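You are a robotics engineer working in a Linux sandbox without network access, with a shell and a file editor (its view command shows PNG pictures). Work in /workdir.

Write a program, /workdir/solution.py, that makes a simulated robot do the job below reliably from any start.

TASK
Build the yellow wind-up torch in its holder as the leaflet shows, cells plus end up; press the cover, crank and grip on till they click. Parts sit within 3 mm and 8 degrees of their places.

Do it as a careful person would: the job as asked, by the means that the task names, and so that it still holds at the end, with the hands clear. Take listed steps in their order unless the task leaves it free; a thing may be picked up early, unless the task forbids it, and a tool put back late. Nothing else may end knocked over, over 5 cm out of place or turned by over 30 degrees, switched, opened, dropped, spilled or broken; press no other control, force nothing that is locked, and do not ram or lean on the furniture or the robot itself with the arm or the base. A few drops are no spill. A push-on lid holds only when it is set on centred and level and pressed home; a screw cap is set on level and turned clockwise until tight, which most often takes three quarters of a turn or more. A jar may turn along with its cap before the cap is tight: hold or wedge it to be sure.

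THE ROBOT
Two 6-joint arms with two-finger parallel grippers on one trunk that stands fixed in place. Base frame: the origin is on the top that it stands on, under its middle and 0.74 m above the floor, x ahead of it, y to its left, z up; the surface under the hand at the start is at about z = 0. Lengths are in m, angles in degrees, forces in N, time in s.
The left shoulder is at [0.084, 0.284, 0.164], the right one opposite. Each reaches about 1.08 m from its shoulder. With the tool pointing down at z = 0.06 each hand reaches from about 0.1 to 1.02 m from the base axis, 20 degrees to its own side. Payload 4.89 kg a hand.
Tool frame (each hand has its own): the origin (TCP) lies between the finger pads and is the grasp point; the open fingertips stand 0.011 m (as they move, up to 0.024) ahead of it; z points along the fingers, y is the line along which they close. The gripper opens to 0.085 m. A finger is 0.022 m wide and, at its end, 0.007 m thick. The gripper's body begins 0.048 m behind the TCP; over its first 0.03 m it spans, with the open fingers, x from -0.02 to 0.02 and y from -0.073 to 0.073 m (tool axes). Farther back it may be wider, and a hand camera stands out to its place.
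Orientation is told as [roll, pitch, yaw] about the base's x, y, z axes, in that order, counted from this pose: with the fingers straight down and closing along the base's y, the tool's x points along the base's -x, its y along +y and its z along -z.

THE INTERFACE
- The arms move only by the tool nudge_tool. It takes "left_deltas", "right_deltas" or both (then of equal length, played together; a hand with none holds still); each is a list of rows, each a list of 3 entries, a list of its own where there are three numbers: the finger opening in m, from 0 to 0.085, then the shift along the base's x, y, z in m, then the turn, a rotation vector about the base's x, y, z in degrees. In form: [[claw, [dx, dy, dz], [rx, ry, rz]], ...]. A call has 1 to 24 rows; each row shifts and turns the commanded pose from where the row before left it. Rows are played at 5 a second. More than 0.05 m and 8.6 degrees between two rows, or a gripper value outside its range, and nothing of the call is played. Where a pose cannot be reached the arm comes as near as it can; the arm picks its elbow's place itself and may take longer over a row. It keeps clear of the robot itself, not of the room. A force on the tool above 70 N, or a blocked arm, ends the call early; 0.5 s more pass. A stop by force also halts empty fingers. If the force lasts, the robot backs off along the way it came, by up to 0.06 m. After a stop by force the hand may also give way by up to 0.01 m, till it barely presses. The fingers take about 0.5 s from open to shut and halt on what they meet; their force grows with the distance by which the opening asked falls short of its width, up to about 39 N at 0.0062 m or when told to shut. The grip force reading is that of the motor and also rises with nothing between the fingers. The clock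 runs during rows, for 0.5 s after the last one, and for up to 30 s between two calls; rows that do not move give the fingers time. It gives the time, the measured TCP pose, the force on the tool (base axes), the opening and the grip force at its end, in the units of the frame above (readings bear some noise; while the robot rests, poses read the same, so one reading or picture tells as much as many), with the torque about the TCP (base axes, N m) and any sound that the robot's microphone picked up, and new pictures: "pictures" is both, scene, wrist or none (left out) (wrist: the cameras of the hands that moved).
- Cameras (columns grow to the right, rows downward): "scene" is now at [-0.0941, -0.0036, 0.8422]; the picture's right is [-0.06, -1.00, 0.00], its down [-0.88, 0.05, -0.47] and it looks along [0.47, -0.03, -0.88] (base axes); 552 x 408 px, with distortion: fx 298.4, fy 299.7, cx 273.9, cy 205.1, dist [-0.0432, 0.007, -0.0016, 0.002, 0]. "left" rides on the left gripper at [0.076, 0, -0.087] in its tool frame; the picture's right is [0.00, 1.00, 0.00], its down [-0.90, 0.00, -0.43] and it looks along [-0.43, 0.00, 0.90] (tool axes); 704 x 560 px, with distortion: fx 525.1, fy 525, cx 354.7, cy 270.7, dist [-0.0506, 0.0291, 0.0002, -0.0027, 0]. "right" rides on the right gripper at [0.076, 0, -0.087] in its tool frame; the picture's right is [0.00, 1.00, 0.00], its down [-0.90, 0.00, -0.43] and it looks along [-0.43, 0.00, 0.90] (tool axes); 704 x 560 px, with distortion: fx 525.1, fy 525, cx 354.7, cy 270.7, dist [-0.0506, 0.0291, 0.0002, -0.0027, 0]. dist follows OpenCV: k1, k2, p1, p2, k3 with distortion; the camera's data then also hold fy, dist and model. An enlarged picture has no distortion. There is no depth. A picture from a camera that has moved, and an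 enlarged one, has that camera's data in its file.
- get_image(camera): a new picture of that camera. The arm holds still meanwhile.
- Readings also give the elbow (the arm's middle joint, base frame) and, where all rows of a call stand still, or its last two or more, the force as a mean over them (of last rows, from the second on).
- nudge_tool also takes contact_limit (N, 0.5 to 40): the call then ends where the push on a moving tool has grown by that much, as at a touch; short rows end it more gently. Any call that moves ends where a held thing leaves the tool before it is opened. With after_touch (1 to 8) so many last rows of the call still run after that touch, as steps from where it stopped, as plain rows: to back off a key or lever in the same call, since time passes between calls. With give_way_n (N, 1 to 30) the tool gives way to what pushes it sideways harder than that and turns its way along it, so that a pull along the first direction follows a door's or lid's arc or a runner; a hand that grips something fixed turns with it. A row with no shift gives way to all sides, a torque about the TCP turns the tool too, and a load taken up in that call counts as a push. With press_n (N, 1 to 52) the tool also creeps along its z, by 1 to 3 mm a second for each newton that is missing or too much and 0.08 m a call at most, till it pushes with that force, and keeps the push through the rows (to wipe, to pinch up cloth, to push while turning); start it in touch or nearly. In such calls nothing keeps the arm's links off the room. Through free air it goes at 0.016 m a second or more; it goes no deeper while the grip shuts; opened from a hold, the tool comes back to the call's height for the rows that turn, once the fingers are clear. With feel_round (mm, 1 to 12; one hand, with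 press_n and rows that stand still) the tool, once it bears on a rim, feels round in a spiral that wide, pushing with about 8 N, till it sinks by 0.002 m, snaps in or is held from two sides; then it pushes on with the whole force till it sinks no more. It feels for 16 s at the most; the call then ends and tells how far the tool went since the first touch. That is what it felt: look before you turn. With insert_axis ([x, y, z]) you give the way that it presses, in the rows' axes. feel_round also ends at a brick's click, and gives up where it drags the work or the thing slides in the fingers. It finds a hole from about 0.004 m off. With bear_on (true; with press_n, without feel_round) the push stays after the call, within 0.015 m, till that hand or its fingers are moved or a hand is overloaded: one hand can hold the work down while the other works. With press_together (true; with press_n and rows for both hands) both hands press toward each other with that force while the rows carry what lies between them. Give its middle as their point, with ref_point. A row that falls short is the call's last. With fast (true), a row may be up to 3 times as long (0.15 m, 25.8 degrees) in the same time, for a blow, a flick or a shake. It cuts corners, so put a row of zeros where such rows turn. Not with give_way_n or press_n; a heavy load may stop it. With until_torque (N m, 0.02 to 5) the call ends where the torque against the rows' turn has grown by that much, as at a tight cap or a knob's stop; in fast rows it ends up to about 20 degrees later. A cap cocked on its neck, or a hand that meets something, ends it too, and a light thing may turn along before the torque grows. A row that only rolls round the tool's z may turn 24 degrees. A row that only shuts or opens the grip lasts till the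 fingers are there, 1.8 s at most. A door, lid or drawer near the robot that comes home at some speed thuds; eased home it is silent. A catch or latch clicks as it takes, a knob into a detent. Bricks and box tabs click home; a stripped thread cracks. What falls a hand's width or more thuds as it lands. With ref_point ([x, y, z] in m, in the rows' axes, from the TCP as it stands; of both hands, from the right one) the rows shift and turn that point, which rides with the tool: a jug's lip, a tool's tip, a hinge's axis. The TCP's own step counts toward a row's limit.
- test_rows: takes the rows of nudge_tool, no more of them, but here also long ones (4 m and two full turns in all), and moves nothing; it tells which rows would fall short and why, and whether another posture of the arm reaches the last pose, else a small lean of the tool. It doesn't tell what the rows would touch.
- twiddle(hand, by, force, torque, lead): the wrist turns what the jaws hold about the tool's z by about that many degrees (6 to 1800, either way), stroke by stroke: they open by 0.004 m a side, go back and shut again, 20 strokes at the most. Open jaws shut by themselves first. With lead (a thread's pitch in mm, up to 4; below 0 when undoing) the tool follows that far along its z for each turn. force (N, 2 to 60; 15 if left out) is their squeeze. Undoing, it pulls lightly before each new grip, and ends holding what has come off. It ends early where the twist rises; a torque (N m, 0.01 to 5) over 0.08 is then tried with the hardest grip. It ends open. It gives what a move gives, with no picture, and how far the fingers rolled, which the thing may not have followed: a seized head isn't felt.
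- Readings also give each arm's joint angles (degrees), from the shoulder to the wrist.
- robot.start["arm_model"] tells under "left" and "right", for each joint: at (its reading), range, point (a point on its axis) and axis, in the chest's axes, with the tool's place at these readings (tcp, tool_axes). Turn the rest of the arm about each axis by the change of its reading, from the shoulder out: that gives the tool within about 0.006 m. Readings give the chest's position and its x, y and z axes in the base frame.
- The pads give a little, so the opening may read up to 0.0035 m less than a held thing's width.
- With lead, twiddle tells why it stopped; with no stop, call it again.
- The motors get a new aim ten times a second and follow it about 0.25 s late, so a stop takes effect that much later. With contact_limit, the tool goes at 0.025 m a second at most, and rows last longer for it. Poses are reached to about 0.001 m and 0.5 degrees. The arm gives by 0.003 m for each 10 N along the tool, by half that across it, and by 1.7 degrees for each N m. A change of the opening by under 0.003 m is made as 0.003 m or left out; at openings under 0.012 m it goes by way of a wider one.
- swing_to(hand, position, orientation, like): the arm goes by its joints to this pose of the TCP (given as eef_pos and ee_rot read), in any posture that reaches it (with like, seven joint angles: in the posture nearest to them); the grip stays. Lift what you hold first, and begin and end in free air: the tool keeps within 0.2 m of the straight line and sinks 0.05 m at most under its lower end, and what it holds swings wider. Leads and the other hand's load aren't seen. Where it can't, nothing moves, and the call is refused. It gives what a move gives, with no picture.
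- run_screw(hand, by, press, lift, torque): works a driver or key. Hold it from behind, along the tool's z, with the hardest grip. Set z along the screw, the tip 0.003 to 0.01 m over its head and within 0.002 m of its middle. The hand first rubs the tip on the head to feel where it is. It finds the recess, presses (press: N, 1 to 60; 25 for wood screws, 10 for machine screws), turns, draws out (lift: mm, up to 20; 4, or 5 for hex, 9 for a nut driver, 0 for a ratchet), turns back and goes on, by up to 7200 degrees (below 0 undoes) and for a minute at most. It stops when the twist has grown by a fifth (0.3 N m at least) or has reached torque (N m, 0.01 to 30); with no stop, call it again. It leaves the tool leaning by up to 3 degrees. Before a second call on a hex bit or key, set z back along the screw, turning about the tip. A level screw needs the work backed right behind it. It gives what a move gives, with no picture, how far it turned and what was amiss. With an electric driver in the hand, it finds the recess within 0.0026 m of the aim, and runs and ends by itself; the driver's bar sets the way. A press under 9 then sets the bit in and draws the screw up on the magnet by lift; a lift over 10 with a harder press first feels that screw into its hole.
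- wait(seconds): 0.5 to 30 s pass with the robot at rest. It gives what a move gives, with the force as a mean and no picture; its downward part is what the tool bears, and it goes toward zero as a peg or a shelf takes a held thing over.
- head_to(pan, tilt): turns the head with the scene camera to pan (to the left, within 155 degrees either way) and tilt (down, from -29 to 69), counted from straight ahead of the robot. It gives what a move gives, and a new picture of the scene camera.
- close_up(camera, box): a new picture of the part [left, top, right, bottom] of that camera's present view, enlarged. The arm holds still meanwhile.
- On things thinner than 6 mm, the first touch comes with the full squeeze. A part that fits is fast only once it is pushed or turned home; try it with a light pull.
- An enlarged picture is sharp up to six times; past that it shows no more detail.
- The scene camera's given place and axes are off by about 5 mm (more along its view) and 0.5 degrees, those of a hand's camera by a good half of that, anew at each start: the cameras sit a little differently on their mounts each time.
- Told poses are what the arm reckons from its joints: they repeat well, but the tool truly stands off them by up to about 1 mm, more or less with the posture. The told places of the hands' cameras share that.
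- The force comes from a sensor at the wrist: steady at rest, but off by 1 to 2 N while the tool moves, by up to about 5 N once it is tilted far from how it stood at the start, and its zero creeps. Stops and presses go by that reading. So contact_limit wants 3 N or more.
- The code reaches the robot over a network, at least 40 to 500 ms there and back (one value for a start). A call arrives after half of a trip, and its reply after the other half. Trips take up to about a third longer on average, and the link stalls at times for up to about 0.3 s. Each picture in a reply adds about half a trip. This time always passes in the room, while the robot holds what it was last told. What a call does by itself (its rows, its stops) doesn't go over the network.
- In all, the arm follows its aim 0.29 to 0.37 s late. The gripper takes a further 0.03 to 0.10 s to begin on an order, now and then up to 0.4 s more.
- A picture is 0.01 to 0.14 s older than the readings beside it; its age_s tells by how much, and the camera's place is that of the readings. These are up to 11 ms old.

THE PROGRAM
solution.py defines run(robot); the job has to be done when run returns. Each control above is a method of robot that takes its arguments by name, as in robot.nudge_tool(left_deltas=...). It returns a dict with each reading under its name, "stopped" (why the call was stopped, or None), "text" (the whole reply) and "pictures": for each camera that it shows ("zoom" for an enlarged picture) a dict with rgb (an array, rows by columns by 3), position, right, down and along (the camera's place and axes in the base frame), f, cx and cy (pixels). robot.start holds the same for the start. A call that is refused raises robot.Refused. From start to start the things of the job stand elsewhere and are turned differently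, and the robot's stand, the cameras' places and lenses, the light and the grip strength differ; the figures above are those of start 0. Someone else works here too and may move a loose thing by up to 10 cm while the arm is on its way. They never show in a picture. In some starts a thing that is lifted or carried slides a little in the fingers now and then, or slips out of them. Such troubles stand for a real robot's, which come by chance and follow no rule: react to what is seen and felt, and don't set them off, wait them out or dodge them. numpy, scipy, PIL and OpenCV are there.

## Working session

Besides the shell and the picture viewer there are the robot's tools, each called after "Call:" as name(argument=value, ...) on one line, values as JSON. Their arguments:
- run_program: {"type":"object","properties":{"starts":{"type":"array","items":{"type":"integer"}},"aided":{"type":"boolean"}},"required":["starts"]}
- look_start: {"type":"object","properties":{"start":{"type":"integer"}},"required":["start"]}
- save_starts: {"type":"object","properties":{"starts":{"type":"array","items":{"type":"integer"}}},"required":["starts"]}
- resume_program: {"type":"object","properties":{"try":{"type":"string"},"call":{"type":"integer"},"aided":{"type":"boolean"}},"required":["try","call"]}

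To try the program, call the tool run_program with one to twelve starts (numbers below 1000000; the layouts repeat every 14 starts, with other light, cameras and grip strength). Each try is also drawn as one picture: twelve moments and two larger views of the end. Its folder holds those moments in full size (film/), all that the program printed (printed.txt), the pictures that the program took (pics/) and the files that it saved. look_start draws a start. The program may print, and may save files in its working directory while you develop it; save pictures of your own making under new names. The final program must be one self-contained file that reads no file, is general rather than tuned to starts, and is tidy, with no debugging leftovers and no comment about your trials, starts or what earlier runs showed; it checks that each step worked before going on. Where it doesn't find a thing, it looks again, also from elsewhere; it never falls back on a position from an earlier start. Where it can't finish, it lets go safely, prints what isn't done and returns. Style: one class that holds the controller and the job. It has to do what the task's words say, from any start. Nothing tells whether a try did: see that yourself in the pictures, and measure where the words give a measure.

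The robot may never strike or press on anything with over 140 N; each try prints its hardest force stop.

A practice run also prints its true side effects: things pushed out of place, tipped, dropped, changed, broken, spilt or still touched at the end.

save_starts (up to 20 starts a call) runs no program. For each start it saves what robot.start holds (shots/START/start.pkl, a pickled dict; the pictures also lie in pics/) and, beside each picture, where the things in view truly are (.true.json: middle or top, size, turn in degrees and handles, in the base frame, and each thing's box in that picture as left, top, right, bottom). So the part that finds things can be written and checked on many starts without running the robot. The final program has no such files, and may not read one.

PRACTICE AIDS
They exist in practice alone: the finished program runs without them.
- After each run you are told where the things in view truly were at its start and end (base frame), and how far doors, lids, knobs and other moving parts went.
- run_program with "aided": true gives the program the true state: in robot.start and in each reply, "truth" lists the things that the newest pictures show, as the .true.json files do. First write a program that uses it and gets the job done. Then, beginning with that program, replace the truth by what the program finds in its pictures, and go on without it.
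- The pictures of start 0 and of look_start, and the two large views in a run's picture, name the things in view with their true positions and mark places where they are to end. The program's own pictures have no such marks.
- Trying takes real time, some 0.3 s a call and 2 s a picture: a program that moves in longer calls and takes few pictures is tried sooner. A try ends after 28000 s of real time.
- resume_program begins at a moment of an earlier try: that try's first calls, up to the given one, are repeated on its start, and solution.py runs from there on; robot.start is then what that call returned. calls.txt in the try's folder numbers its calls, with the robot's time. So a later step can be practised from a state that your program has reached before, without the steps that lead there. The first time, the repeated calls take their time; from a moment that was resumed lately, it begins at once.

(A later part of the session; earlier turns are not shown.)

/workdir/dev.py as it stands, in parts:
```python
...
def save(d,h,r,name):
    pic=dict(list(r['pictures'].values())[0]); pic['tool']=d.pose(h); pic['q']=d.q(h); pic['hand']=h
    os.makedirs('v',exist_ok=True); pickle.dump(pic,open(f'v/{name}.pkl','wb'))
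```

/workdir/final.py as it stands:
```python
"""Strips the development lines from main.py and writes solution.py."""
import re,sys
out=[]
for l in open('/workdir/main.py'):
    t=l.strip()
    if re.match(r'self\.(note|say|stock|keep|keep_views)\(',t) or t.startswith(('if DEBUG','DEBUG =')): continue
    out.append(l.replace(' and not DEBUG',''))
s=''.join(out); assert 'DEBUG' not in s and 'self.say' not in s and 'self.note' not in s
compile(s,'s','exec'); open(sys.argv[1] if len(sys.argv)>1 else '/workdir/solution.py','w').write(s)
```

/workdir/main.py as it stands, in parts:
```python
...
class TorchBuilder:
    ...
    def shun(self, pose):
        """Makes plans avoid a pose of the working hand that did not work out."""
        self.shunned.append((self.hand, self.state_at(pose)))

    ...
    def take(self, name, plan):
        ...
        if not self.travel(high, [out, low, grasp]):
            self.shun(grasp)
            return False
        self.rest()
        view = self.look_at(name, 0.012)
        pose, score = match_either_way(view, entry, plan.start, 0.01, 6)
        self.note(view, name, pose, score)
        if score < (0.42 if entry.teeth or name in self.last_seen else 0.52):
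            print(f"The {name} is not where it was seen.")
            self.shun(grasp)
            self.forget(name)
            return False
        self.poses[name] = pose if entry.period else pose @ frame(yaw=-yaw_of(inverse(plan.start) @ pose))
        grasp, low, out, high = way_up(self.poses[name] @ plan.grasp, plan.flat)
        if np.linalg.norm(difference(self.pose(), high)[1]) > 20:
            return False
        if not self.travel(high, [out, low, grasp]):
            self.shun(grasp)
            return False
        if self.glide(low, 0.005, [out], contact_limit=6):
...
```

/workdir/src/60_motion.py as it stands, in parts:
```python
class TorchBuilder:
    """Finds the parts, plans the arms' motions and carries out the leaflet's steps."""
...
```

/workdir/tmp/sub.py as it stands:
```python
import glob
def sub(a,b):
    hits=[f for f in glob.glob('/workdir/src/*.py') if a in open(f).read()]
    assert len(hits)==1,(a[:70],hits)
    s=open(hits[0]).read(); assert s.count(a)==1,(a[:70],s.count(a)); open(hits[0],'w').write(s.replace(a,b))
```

View /workdir/tmp/m.png

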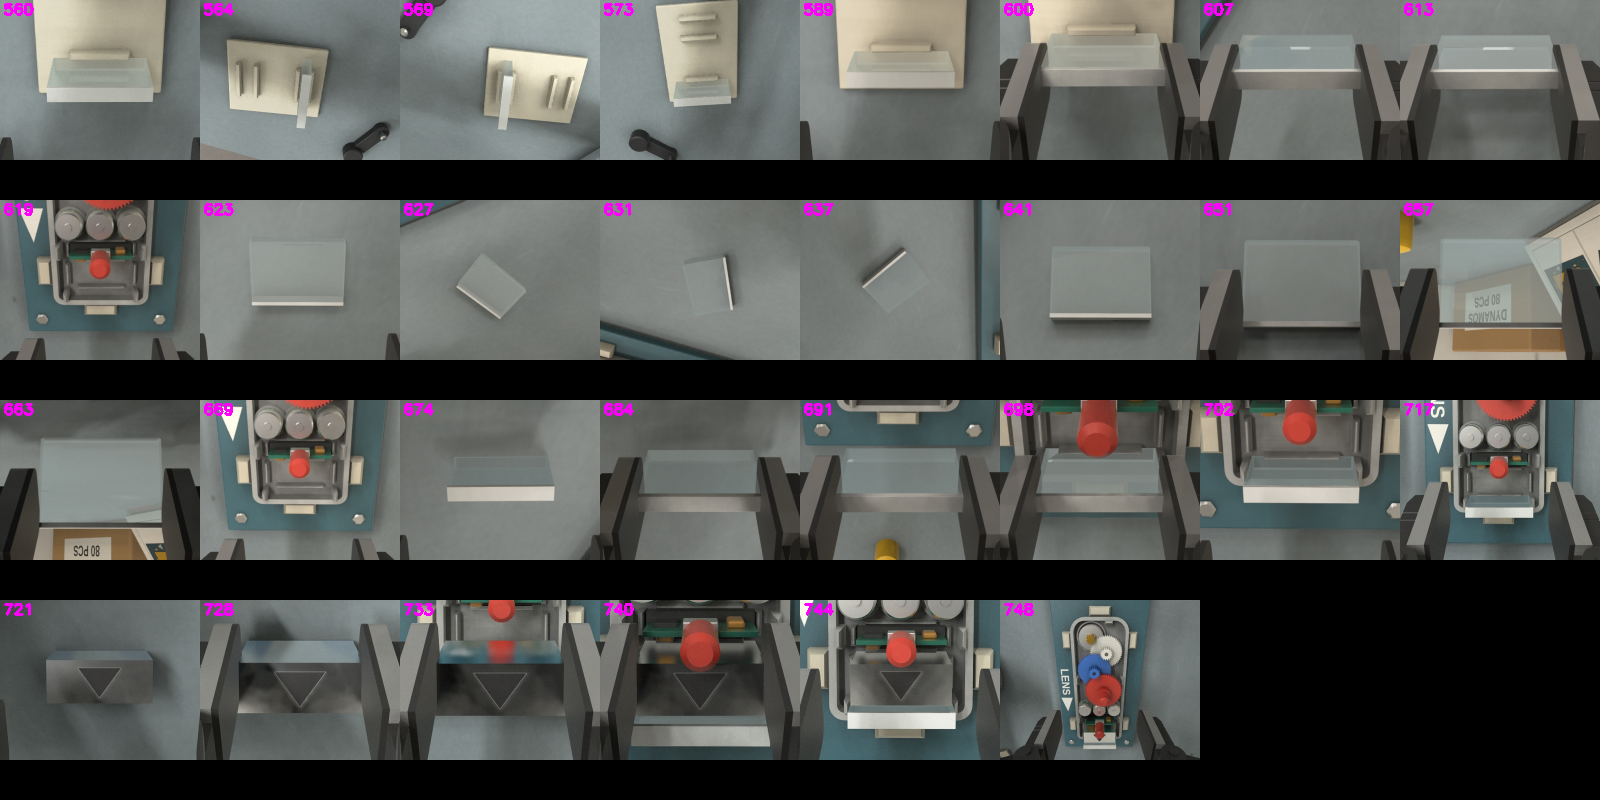

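```bash
cd /workdir && python - <<'E'
import sys; sys.path.insert(0,'tmp')
from sub import sub
sub('''            print(f"The {name} is not where it was seen.")
            self.shun(grasp)
''','''            print(f"The {name} is not where it was seen.")
            if name in self.last_seen:
                self.shun(grasp)
''')
E
sleep 560; cat tmp/cov1_*.txt | wc -l; cat tmp/cov.log; cat tmp/cov1_*.txt | awk '{print $5}' | sort | uniq -c; cat tmp/cov1_*.txt | awk '$4>20'
```

```text
840
      1 none
     10 rescue
    826 seat
      3 stage
2 10 reflector 999.0 none 21s [138.4 -345.3 0.0 y-97.6 t0.0]
2 10 crank 29.3 rescue 19s [-2.6 -305.5 0.0 y-23.8 t0.0]
2 12 cell_2 26.4 rescue 23s [60.1 309.5 0.0 y10.9 t0.0]
2 12 crank 33.2 rescue 19s [51.3 -296.4 0.0 y-25.1 t0.0]
3 10 crank 28.2 rescue 18s [-22.0 -313.1 0.0 y-20.5 t0.0]
3 12 cell_2 27.3 rescue 22s [121.5 328.6 0.0 y6.8 t0.0]
0 3 crank 28.6 rescue 18s [38.2 -294.4 0.0 y-26.7 t0.0]
0 11 grip 29.5 rescue 21s [157.2 -385.6 0.0 y-98.3 t0.0]
1 13 grip 29.9 rescue 21s [72.1 -319.1 0.0 y-78.2 t0.0]
2 7 cell_2 31.3 rescue 26s [97.1 -322.3 0.0 y-163.3 t0.0]
3 1 red_gear 33.3 rescue 11s [119.2 330.4 0.0 y-103.7 t0.0]
```

```bash
cd /workdir && grep -c "centres\[:, 8:\]" src/60_motion.py && grep -n -A3 "is not where it was seen" src/80_job.py && sh build.sh && python final.py && python -c "import solution; print('ok')" && diff tmp/solution_037.py solution.py; pgrep -fa cov.py
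```

```text
1
213:            print(f"The {name} is not where it was seen.")
214-            if name in self.last_seen:
215-                self.shun(grasp)
216-            self.forget(name)
ok
1327,1328c1327,1328
<         """For each state the least gap between arm and obstacles. The low ones count for wrist and hand only,
<         and not for fingers that are reaching in between them."""
---
>         """For each state the least gap between the obstacles and the arm beyond its shoulder. The low ones count
>         for wrist and hand only, and not for fingers that are reaching in between them."""
1343c1343
<             outer = (slab_distances(obstacles, centres).min(axis=2) - radii).min(axis=1)
---
>             outer = (slab_distances(obstacles, centres[:, 8:]).min(axis=2) - radii[8:]).min(axis=1)
2007c2007,2008
<             self.shun(grasp)
---
>             if name in self.last_seen:
>                 self.shun(grasp)
```

Call:
run_program(starts=[217,220,221,222,223,224,225,226,228,231], aided=false)

```text
start 217: the program ran to its end; ended at 937 s after 588 calls; force stops 0; side effects: none; picture: runs/038_start217/film.png
truly, at the start (base frame, m): bottom case middle [0.028, -0.251, 0.016], turned 78.0 degrees; short cell middle [-0.033, -0.088, 0.009], turned 117.0 degrees; short cell middle [0.212, -0.107, 0.009], turned 125.0 degrees; dynamo middle [0.24, -0.035, 0.01], turned 78.0 degrees; white gear middle [0.169, -0.23, 0.006], turned 120.0 degrees; blue gear middle [0.301, -0.083, 0.006], turned 120.0 degrees; red gear middle [0.258, -0.264, 0.013], turned 109.0 degrees; switch board middle [0.254, 0.055, 0.018], turned 55.0 degrees; triple reflector middle [0.186, 0.199, 0.013], turned 90.0 degrees; flat lens middle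 [0.277, 0.088, 0.018], turned 55.0 degrees; top cover middle [0.034, 0.147, 0.014], turned 70.0 degrees; crank arm middle [0.137, 0.25, 0.008], turned 172.0 degrees; crank grip middle [0.219, 0.258, 0.008], turned 107.0 degrees; slotted rest middle [0.266, 0.071, 0.005], turned 55.0 degrees
truly, at the end (base frame, m): bottom case middle [0.135, 0.013, 0.024], turned 90.0 degrees; push button middle [0.135, 0.052, 0.042], turned 97.0 degrees; triple reflector middle [0.136, 0.067, 0.024], turned 90.0 degrees; top cover middle [0.135, 0.013, 0.033], turned 90.0 degrees; crank arm middle [0.131, 0.024, 0.054], turned 88.0 degrees; crank grip middle [0.132, 0.04, 0.061], turned 87.0 degrees
The torch is built.

start 220: the program ran to its end; ended at 1113 s after 694 calls; force stops 0; side effects: none; picture: runs/038_start220/film.png
truly, at the start (base frame, m): bottom case middle [0.308, 0.109, 0.016], turned -55.0 degrees; short cell middle [0.19, 0.142, 0.009], turned -53.0 degrees; short cell middle [0.176, 0.206, 0.009], turned -54.0 degrees; short cell middle [0.096, 0.164, 0.009], turned 3.0 degrees; dynamo middle [0.047, 0.086, 0.01], turned -73.0 degrees; white gear middle [0.151, 0.258, 0.006], turned -89.0 degrees; blue gear middle [0.143, 0.155, 0.006], turned -74.0 degrees; red gear middle [-0.015, 0.16, 0.013], turned -74.0 degrees; switch board middle [0.044, -0.175, 0.018], turned -122.0 degrees; triple reflector middle [0.152, -0.26, 0.013], turned -94.0 degrees; flat lens middle [0.023, -0.209, 0.018], turned -122.0 degrees; top cover middle [0.291, -0.179, 0.014], turned -89.0 degrees; crank arm middle [-0.002, -0.268, 0.008], turned -17.0 degrees; crank grip middle [0.281, -0.285, 0.008], turned -70.0 degrees; gear carton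 middle [0.53, 0.44, 0.065], turned -87.0 degrees; leaflet middle [0.509, 0.019, 0.133], turned -92.0 degrees
truly, at the end (base frame, m): bottom case middle [0.165, -0.013, 0.024], turned -90.0 degrees; push button middle [0.166, -0.053, 0.042], turned 1.0 degrees; triple reflector middle [0.165, -0.067, 0.024], turned -90.0 degrees; top cover middle [0.165, -0.013, 0.033], turned -90.0 degrees; crank arm middle [0.169, -0.024, 0.054], turned -90.0 degrees; crank grip middle [0.169, -0.041, 0.061], turned -101.0 degrees
truly, parts that move: sample box inner wall turns from 90 (shut) to 0 (open) degrees: 0 at the start, 0 to 0 on the way, 0 at the end
The red gear slipped out of the fingers.
The cover is not where it was seen.
The torch is built.

start 221: the program ran to its end; ended at 1214 s after 794 calls; force stops 0; side effects: none; picture: runs/038_start221/film.png
truly, at the start (base frame, m): bottom case middle [0.277, 0.244, 0.016], turned -76.0 degrees; short cell middle [0.219, 0.118, 0.009], turned -106.0 degrees; short cell middle [0.183, 0.164, 0.009], turned -67.0 degrees; dynamo middle [0.121, 0.139, 0.01], turned -100.0 degrees; white gear middle [0.05, 0.244, 0.006], turned -95.0 degrees; blue gear middle [0.061, 0.139, 0.006], turned -96.0 degrees; red gear middle [-0.002, 0.231, 0.013], turned -91.0 degrees; switch board middle [0.026, -0.108, 0.018], turned -96.0 degrees; triple reflector middle [0.154, -0.22, 0.013], turned -115.0 degrees; flat lens middle [0.022, -0.148, 0.018], turned -96.0 degrees; top cover middle [0.298, -0.195, 0.014], turned -91.0 degrees; crank grip middle [0.162, -0.323, 0.008], turned -91.0 degrees; leaflet middle [0.447, -0.002, 0.133], turned -92.0 degrees; gear carton middle [0.53, 0.44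, 0.065], turned -87.0 degrees; dynamo carton middle [0.54, -0.41, 0.05], turned -94.0 degrees
truly, at the end (base frame, m): bottom case middle [0.165, -0.012, 0.024], turned -90.0 degrees; push button middle [0.165, -0.052, 0.042], turned 60.0 degrees; triple reflector middle [0.166, -0.066, 0.024], turned -90.0 degrees; top cover middle [0.165, -0.012, 0.033], turned -90.0 degrees; crank arm middle [0.17, -0.023, 0.054], turned -89.0 degrees; crank grip middle [0.17, -0.04, 0.061], turned -70.0 degrees
truly, parts that move: sample box inner wall turns from 90 (shut) to 0 (open) degrees: 0 at the start, 0 to 0 on the way, 0 at the end
The cell 2 slipped out of the fingers.
The torch is built.

start 222: the program ran to its end; ended at 1128 s after 639 calls; force stops 0; side effects: none; picture: runs/038_start222/film.png
truly, at the start (base frame, m): bottom case middle [0.279, 0.145, 0.016], turned -87.0 degrees; short cell middle [0.195, 0.136, 0.009], turned -79.0 degrees; short cell middle [0.102, 0.159, 0.009], turned -68.0 degrees; dynamo middle [0.067, 0.062, 0.01], turned -123.0 degrees; white gear middle [0.178, 0.189, 0.006], turned -108.0 degrees; blue gear middle [0.0, 0.142, 0.006], turned -73.0 degrees; red gear middle [0.011, 0.268, 0.013], turned -74.0 degrees; switch board middle [0.052, -0.153, 0.018], turned -90.0 degrees; triple reflector middle [0.223, -0.173, 0.013], turned -75.0 degrees; flat lens middle [0.052, -0.193, 0.018], turned -90.0 degrees; top cover middle [0.239, -0.306, 0.014], turned -88.0 degrees; leaflet middle [0.465, -0.028, 0.133], turned -101.0 degrees; gear carton middle [0.53, 0.44, 0.065], turned -87.0 degrees; dynamo carton middle [0.54, -0.41, 0.05], turned -94.0 degrees
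truly, at the end (base frame, m): bottom case middle [0.165, -0.013, 0.024], turned -90.0 degrees; push button middle [0.166, -0.052, 0.042], turned 40.0 degrees; triple reflector middle [0.166, -0.067, 0.024], turned -90.0 degrees; top cover middle [0.165, -0.013, 0.033], turned -90.0 degrees; crank arm middle [0.169, -0.024, 0.054], turned -89.0 degrees; crank grip middle [0.17, -0.04, 0.061], turned -72.0 degrees
truly, parts that move: sample box inner wall turns from 90 (shut) to 0 (open) degrees: 0 at the start, 0 to 0 on the way, 0 at the end
The torch is built.

start 223: the program ran to its end; ended at 1124 s after 624 calls; force stops 0; side effects: none; picture: runs/038_start223/film.png
truly, at the start (base frame, m): bottom case middle [0.323, 0.246, 0.016], turned -92.0 degrees; short cell middle [0.082, 0.079, 0.009], turned -100.0 degrees; short cell middle [0.185, 0.213, 0.009], turned -15.0 degrees; dynamo middle [0.12, 0.167, 0.01], turned -93.0 degrees; white gear middle [0.246, 0.213, 0.006], turned -82.0 degrees; blue gear middle [0.073, 0.125, 0.006], turned -96.0 degrees; red gear middle [-0.003, 0.218, 0.013], turned -115.0 degrees; switch board middle [-0.003, -0.08, 0.018], turned -92.0 degrees; triple reflector middle [0.052, -0.169, 0.013], turned -86.0 degrees; flat lens middle [-0.005, -0.12, 0.018], turned -92.0 degrees; top cover middle [0.296, -0.249, 0.014], turned -131.0 degrees; crank arm middle [0.08, -0.229, 0.008], turned -40.0 degrees; crank grip middle [0.135, -0.311, 0.008], turned -65.0 degrees; leaflet middle [0.491, -0.045, 0.133], turned -93.0 degrees; gear carton middle [0.53, 0.44, 0.065], turned -87.0 degrees; dynamo carton middle [0.54, -0.41, 0.05], turned -94.0 degrees
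truly, at the end (base frame, m): bottom case middle [0.165, -0.013, 0.024], turned -90.0 degrees; push button middle [0.166, -0.052, 0.042], turned 5.0 degrees; triple reflector middle [0.165, -0.067, 0.024], turned -90.0 degrees; top cover middle [0.165, -0.013, 0.033], turned -90.0 degrees; crank arm middle [0.17, -0.024, 0.054], turned -88.0 degrees; crank grip middle [0.17, -0.041, 0.061], turned -7.0 degrees
The torch is built.

start 224: the program ran to its end; ended at 1056 s after 678 calls; force stops 0; side effects: none; picture: runs/038_start224/film.png
truly, at the start (base frame, m): bottom case middle [0.267, 0.268, 0.016], turned -87.0 degrees; dynamo middle [0.151, 0.136, 0.01], turned -91.0 degrees; white gear middle [0.198, 0.127, 0.006], turned -83.0 degrees; blue gear middle [0.053, 0.172, 0.006], turned -63.0 degrees; switch board middle [0.004, -0.151, 0.018], turned -74.0 degrees; triple reflector middle [0.197, -0.217, 0.013], turned -111.0 degrees; flat lens middle [0.015, -0.189, 0.018], turned -74.0 degrees; top cover middle [0.267, -0.309, 0.014], turned -87.0 degrees; gear carton middle [0.53, 0.44, 0.065], turned -87.0 degrees; leaflet middle [0.427, 0.084, 0.133], turned -88.0 degrees; dynamo carton middle [0.54, -0.41, 0.05], turned -94.0 degrees
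truly, at the end (base frame, m): bottom case middle [0.165, -0.013, 0.024], turned -90.0 degrees; push button middle [0.165, -0.053, 0.042], turned -104.0 degrees; triple reflector middle [0.166, -0.067, 0.024], turned -90.0 degrees; top cover middle [0.165, -0.013, 0.033], turned -90.0 degrees; crank arm middle [0.17, -0.024, 0.054], turned -89.0 degrees; crank grip middle [0.17, -0.04, 0.061], turned -117.0 degrees
truly, parts that move: sample box inner wall turns from 90 (shut) to 0 (open) degrees: 0 at the start, 0 to 0 on the way, 0 at the end; sample box wall top turns from 90 (shut) to 0 (open) degrees: -0 at the start, -0 to -0 on the way, -0 at the end; sample box right front ear turns from 90 (shut) to 0 (open) degrees: -0 at the start, -0 to -0 on the way, -0 at the end; sample box front wall turns from 90 (shut) to 0 (open) degrees: -0 at the start, -0 to -0 on the way, -0 at the end
The case is not where it was seen.
The torch is built.

start 225: the program ran to its end; ended at 1170 s after 735 calls; force stops 0; side effects: none; picture: runs/038_start225/film.png
truly, at the start (base frame, m): bottom case middle [0.281, 0.231, 0.016], turned -86.0 degrees; short cell middle [0.255, 0.081, 0.009], turned -89.0 degrees; short cell middle [0.169, 0.136, 0.009], turned -5.0 degrees; dynamo middle [0.07, 0.092, 0.01], turned -114.0 degrees; white gear middle [0.012, 0.142, 0.006], turned -120.0 degrees; blue gear middle [0.108, 0.167, 0.006], turned -85.0 degrees; red gear middle [0.107, 0.285, 0.013], turned -91.0 degrees; switch board middle [0.045, -0.101, 0.018], turned -122.0 degrees; triple reflector middle [0.11, -0.221, 0.013], turned -100.0 degrees; flat lens middle [0.023, -0.135, 0.018], turned -122.0 degrees; top cover middle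 [0.231, -0.256, 0.014], turned -88.0 degrees; crank grip middle [0.292, -0.199, 0.008], turned -95.0 degrees; gear carton middle [0.53, 0.44, 0.065], turned -87.0 degrees; leaflet middle [0.428, 0.041, 0.133], turned -90.0 degrees; dynamo carton middle [0.54, -0.41, 0.05], turned -94.0 degrees
truly, at the end (base frame, m): bottom case middle [0.165, -0.012, 0.024], turned -90.0 degrees; short cell middle [0.165, -0.037, 0.02], turned 96.0 degrees; short cell middle [0.181, -0.037, 0.02], turned 144.0 degrees; switch board middle [0.165, -0.052, 0.025], turned -90.0 degrees; push button middle [0.165, -0.052, 0.042], turned -90.0 degrees; top cover middle [0.165, -0.012, 0.033], turned -90.0 degrees; crank arm middle [0.17, -0.024, 0.054], turned -89.0 degrees; crank grip middle [0.17, -0.04, 0.061], turned -25.0 degrees
truly, parts that move: sample box inner wall turns from 90 (shut) to 0 (open) degrees: 0 at the start, 0 to 0 on the way, 0 at the end
The torch is built.

start 226: the program ran to its end; ended at 1230 s after 683 calls; force stops 0; side effects: none; picture: runs/038_start226/film.png
truly, at the start (base frame, m): bottom case middle [0.257, 0.267, 0.016], turned -82.0 degrees; dynamo middle [0.109, 0.158, 0.01], turned -98.0 degrees; white gear middle [0.083, 0.228, 0.006], turned -72.0 degrees; blue gear middle [0.024, 0.133, 0.006], turned -103.0 degrees; switch board middle [0.043, -0.153, 0.018], turned -118.0 degrees; triple reflector middle [0.156, -0.229, 0.013], turned -83.0 degrees; flat lens middle [0.024, -0.188, 0.018], turned -118.0 degrees; top cover middle [0.252, -0.281, 0.014], turned -114.0 degrees; leaflet middle [0.44, -0.059, 0.133], turned -95.0 degrees; gear carton middle [0.53, 0.44, 0.065], turned -87.0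 degrees; dynamo carton middle [0.54, -0.41, 0.05], turned -94.0 degrees
truly, at the end (base frame, m): bottom case middle [0.165, -0.013, 0.024], turned -90.0 degrees; push button middle [0.166, -0.052, 0.042], turned -117.0 degrees; triple reflector middle [0.166, -0.067, 0.024], turned -90.0 degrees; top cover middle [0.165, -0.013, 0.033], turned -90.0 degrees; crank arm middle [0.17, -0.024, 0.054], turned -88.0 degrees; crank grip middle [0.171, -0.041, 0.061], turned -109.0 degrees
truly, parts that move: sample box inner wall turns from 90 (shut) to 0 (open) degrees: 0 at the start, 0 to 0 on the way, 0 at the end; sample box wall top turns from 90 (shut) to 0 (open) degrees: -0 at the start, -0 to -0 on the way, -0 at the end; sample box right front ear turns from 90 (shut) to 0 (open) degrees: -0 at the start, -0 to -0 on the way, -0 at the end; sample box front wall turns from 90 (shut) to 0 (open) degrees: -0 at the start, -0 to -0 on the way, -0 at the end
The case slipped out of the fingers.
The board slipped out of the fingers.
The torch is built.

start 228: the program ran to its end; ended at 959 s after 659 calls; force stops 0; side effects: none; picture: runs/038_start228/film.png
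truly, at the start (base frame, m): bottom case middle [0.031, -0.145, 0.016], turned 110.0 degrees; dynamo middle [0.265, -0.029, 0.01], turned 98.0 degrees; white gear middle [0.187, -0.256, 0.006], turned 68.0 degrees; blue gear middle [0.312, -0.001, 0.006], turned 83.0 degrees; red gear middle [0.314, -0.246, 0.013], turned 76.0 degrees; switch board middle [0.306, 0.137, 0.018], turned 104.0 degrees; triple reflector middle [0.233, 0.241, 0.013], turned 71.0 degrees; flat lens middle [0.296, 0.176, 0.018], turned 104.0 degrees; top cover middle [0.043, 0.186, 0.014], turned 84.0 degrees; crank arm middle [0.3, 0.234, 0.008], turned 135.0 degrees
truly, at the end (base frame, m): bottom case middle [0.135, 0.013, 0.024], turned 90.0 degrees; push button middle [0.136, 0.052, 0.042], turned 67.0 degrees; triple reflector middle [0.135, 0.067, 0.024], turned 90.0 degrees; top cover middle [0.135, 0.013, 0.033], turned 90.0 degrees; crank arm middle [0.131, 0.025, 0.054], turned 89.0 degrees; crank grip middle [0.132, 0.041, 0.061], turned 88.0 degrees
truly, parts that move: sample box inner wall turns from 90 (shut) to 0 (open) degrees: 0 at the start, 0 to 0 on the way, 0 at the end; sample box wall top turns from 90 (shut) to 0 (open) degrees: -0 at the start, -0 to -0 on the way, -0 at the end
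The cell 2 is not where it was seen.
The torch is built.

start 231: the program ran to its end; ended at 973 s after 640 calls; force stops 0; side effects: none; picture: runs/038_start231/film.png
truly, at the start (base frame, m): bottom case middle [0.028, -0.251, 0.016], turned 78.0 degrees; dynamo middle [0.24, -0.035, 0.01], turned 78.0 degrees; white gear middle [0.169, -0.23, 0.006], turned 120.0 degrees; blue gear middle [0.301, -0.083, 0.006], turned 120.0 degrees; red gear middle [0.258, -0.264, 0.013], turned 109.0 degrees; switch board middle [0.254, 0.055, 0.018], turned 55.0 degrees; triple reflector middle [0.186, 0.199, 0.013], turned 90.0 degrees; flat lens middle [0.277, 0.088, 0.018], turned 55.0 degrees; top cover middle [0.034, 0.147, 0.014], turned 70.0 degrees; crank arm middle [0.137, 0.25, 0.008], turned 172.0 degrees; crank grip middle [0.219, 0.258, 0.008], turned 107.0 degrees; slotted rest middle [0.266, 0.071, 0.005], turned 55.0 degrees
truly, at the end (base frame, m): bottom case middle [0.135, 0.013, 0.024], turned 90.0 degrees; push button middle [0.135, 0.052, 0.042], turned 96.0 degrees; triple reflector middle [0.135, 0.067, 0.024], turned 90.0 degrees; top cover middle [0.135, 0.013, 0.033], turned 90.0 degrees; crank arm middle [0.131, 0.025, 0.054], turned 89.0 degrees; crank grip middle [0.132, 0.041, 0.061], turned 87.0 degrees
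The case is not where it was seen.
The torch is built.
```

```bash
cd /workdir && cp solution.py tmp/solution_038.py && cat > solution.py <<'E'
import sys; sys.path.insert(0,'/workdir/tmp')
from solution_038 import TorchBuilder
def run(robot):
    pictures={c:robot.get_image(camera=c)["pictures"][c] for c in ("scene","left","right")}
    start=robot.wait(seconds=.5); start["pictures"]=pictures; robot.start=start
    b=TorchBuilder(robot); b.park_both=lambda:None; b.run()
E
tail -2 runs/037_start217/calls.txt; python tmp/inside.py 038; python - <<'E'
from PIL import Image
import glob
a=Image.open('/workdir/runs/038_start225/film.png'); a=a.crop((0,600,1280,1000))
f=sorted(glob.glob('/workdir/runs/038_start225/pics/*_zoom.png'),key=lambda f:int(f.split('/')[-1].split('_')[0]))
o=Image.new('RGB',(1280,740)); o.paste(a,(0,0))
for i,g in enumerate([f[-1],f[-6],f[-12]]):
    b=Image.open(g); b.thumbnail((424,340)); o.paste(b,(i*426,400))
o.save('/workdir/tmp/m.png')
E
```

```text
359 1229.4 s swing_to
360 1231.3 s swing_to
10
```

Call:
resume_program(try="037_start217", call=360, aided=false)

```text
start 217: the program ran to its end; ended at 2138 s after 580 calls; force stops 0; side effects: none; picture: runs/039_start217/film.png
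truly, at the start (base frame, m): bottom case middle [0.028, -0.251, 0.016], turned 78.0 degrees; short cell middle [-0.033, -0.088, 0.009], turned 117.0 degrees; short cell middle [0.212, -0.107, 0.009], turned 125.0 degrees; dynamo middle [0.24, -0.035, 0.01], turned 78.0 degrees; white gear middle [0.169, -0.23, 0.006], turned 120.0 degrees; blue gear middle [0.301, -0.083, 0.006], turned 120.0 degrees; red gear middle [0.258, -0.264, 0.013], turned 109.0 degrees; switch board middle [0.254, 0.055, 0.018], turned 55.0 degrees; triple reflector middle [0.186, 0.199, 0.013], turned 90.0 degrees; flat lens middle [0.277, 0.088, 0.018], turned 55.0 degrees; top cover middle [0.034, 0.147, 0.014], turned 70.0 degrees; crank arm middle [0.137, 0.25, 0.008], turned 172.0 degrees; crank grip middle [0.219, 0.258, 0.008], turned 107.0 degrees; slotted rest middle [0.266, 0.071, 0.005], turned 55.0 degrees
truly, at the end (base frame, m): bottom case middle [0.135, 0.013, 0.024], turned 90.0 degrees; short cell middle [0.136, 0.037, 0.02], turned -124.0 degrees; short cell middle [0.152, 0.037, 0.02], turned -175.0 degrees; short cell middle [0.119, 0.038, 0.02], turned 64.0 degrees; dynamo middle [0.143, -0.042, 0.021], turned -172.0 degrees; white gear middle [0.129, -0.029, 0.028], turned -30.0 degrees; blue gear middle [0.141, -0.012, 0.032], turned 19.0 degrees; red gear middle [0.131, 0.01, 0.043], turned 128.0 degrees; switch board middle [0.136, 0.052, 0.025], turned 90.0 degrees; push button middle [0.135, 0.052, 0.042], turned 97.0 degrees; triple reflector middle [0.136, 0.067, 0.024], turned 90.0 degrees; flat lens middle [0.135, 0.079, 0.025], turned 90.0 degrees; top cover middle [0.135, 0.013, 0.033], turned 90.0 degrees; crank arm middle [0.131, 0.024, 0.054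], turned 88.0 degrees; crank grip middle [0.132, 0.041, 0.061], turned 88.0 degrees
The torch is built.
```

View /workdir/tmp/m.png

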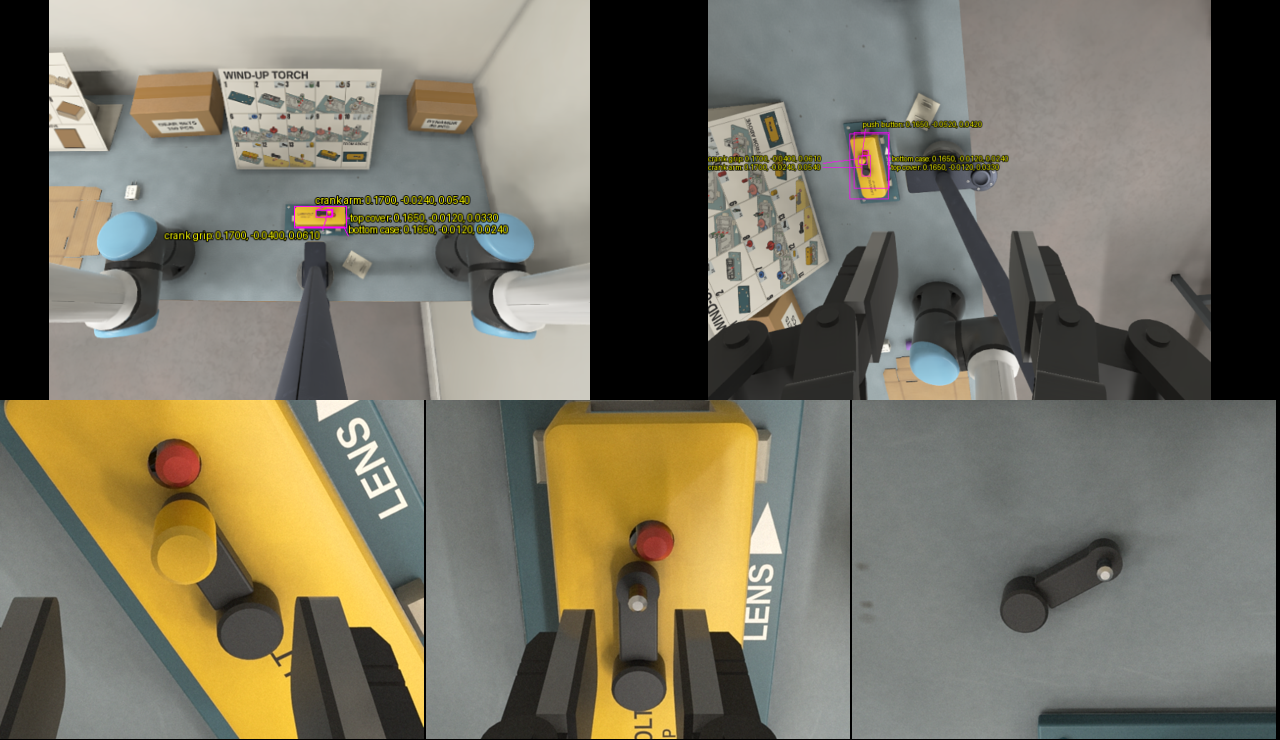

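```bash
cd /workdir && cp tmp/solution_038.py solution.py && python final.py tmp/check.py && cmp solution.py tmp/check.py && head -3 solution.py && wc -l solution.py && ls runs | sed 's/.*start//' | sort -n | uniq | awk '$1>=200' | tr '\n' ' '
```

```text
"""Builds the wind-up torch in its holder, step by step as the leaflet shows.

Poses are 4 x 4 matrices in the base frame. A hand's frame has its origin at the TCP, z up along
2288 solution.py
200 201 202 203 204 205 206 207 208 209 210 211 212 213 214 215 216 217 218 219 220 221 222 223 224 225 226 228 231 
```

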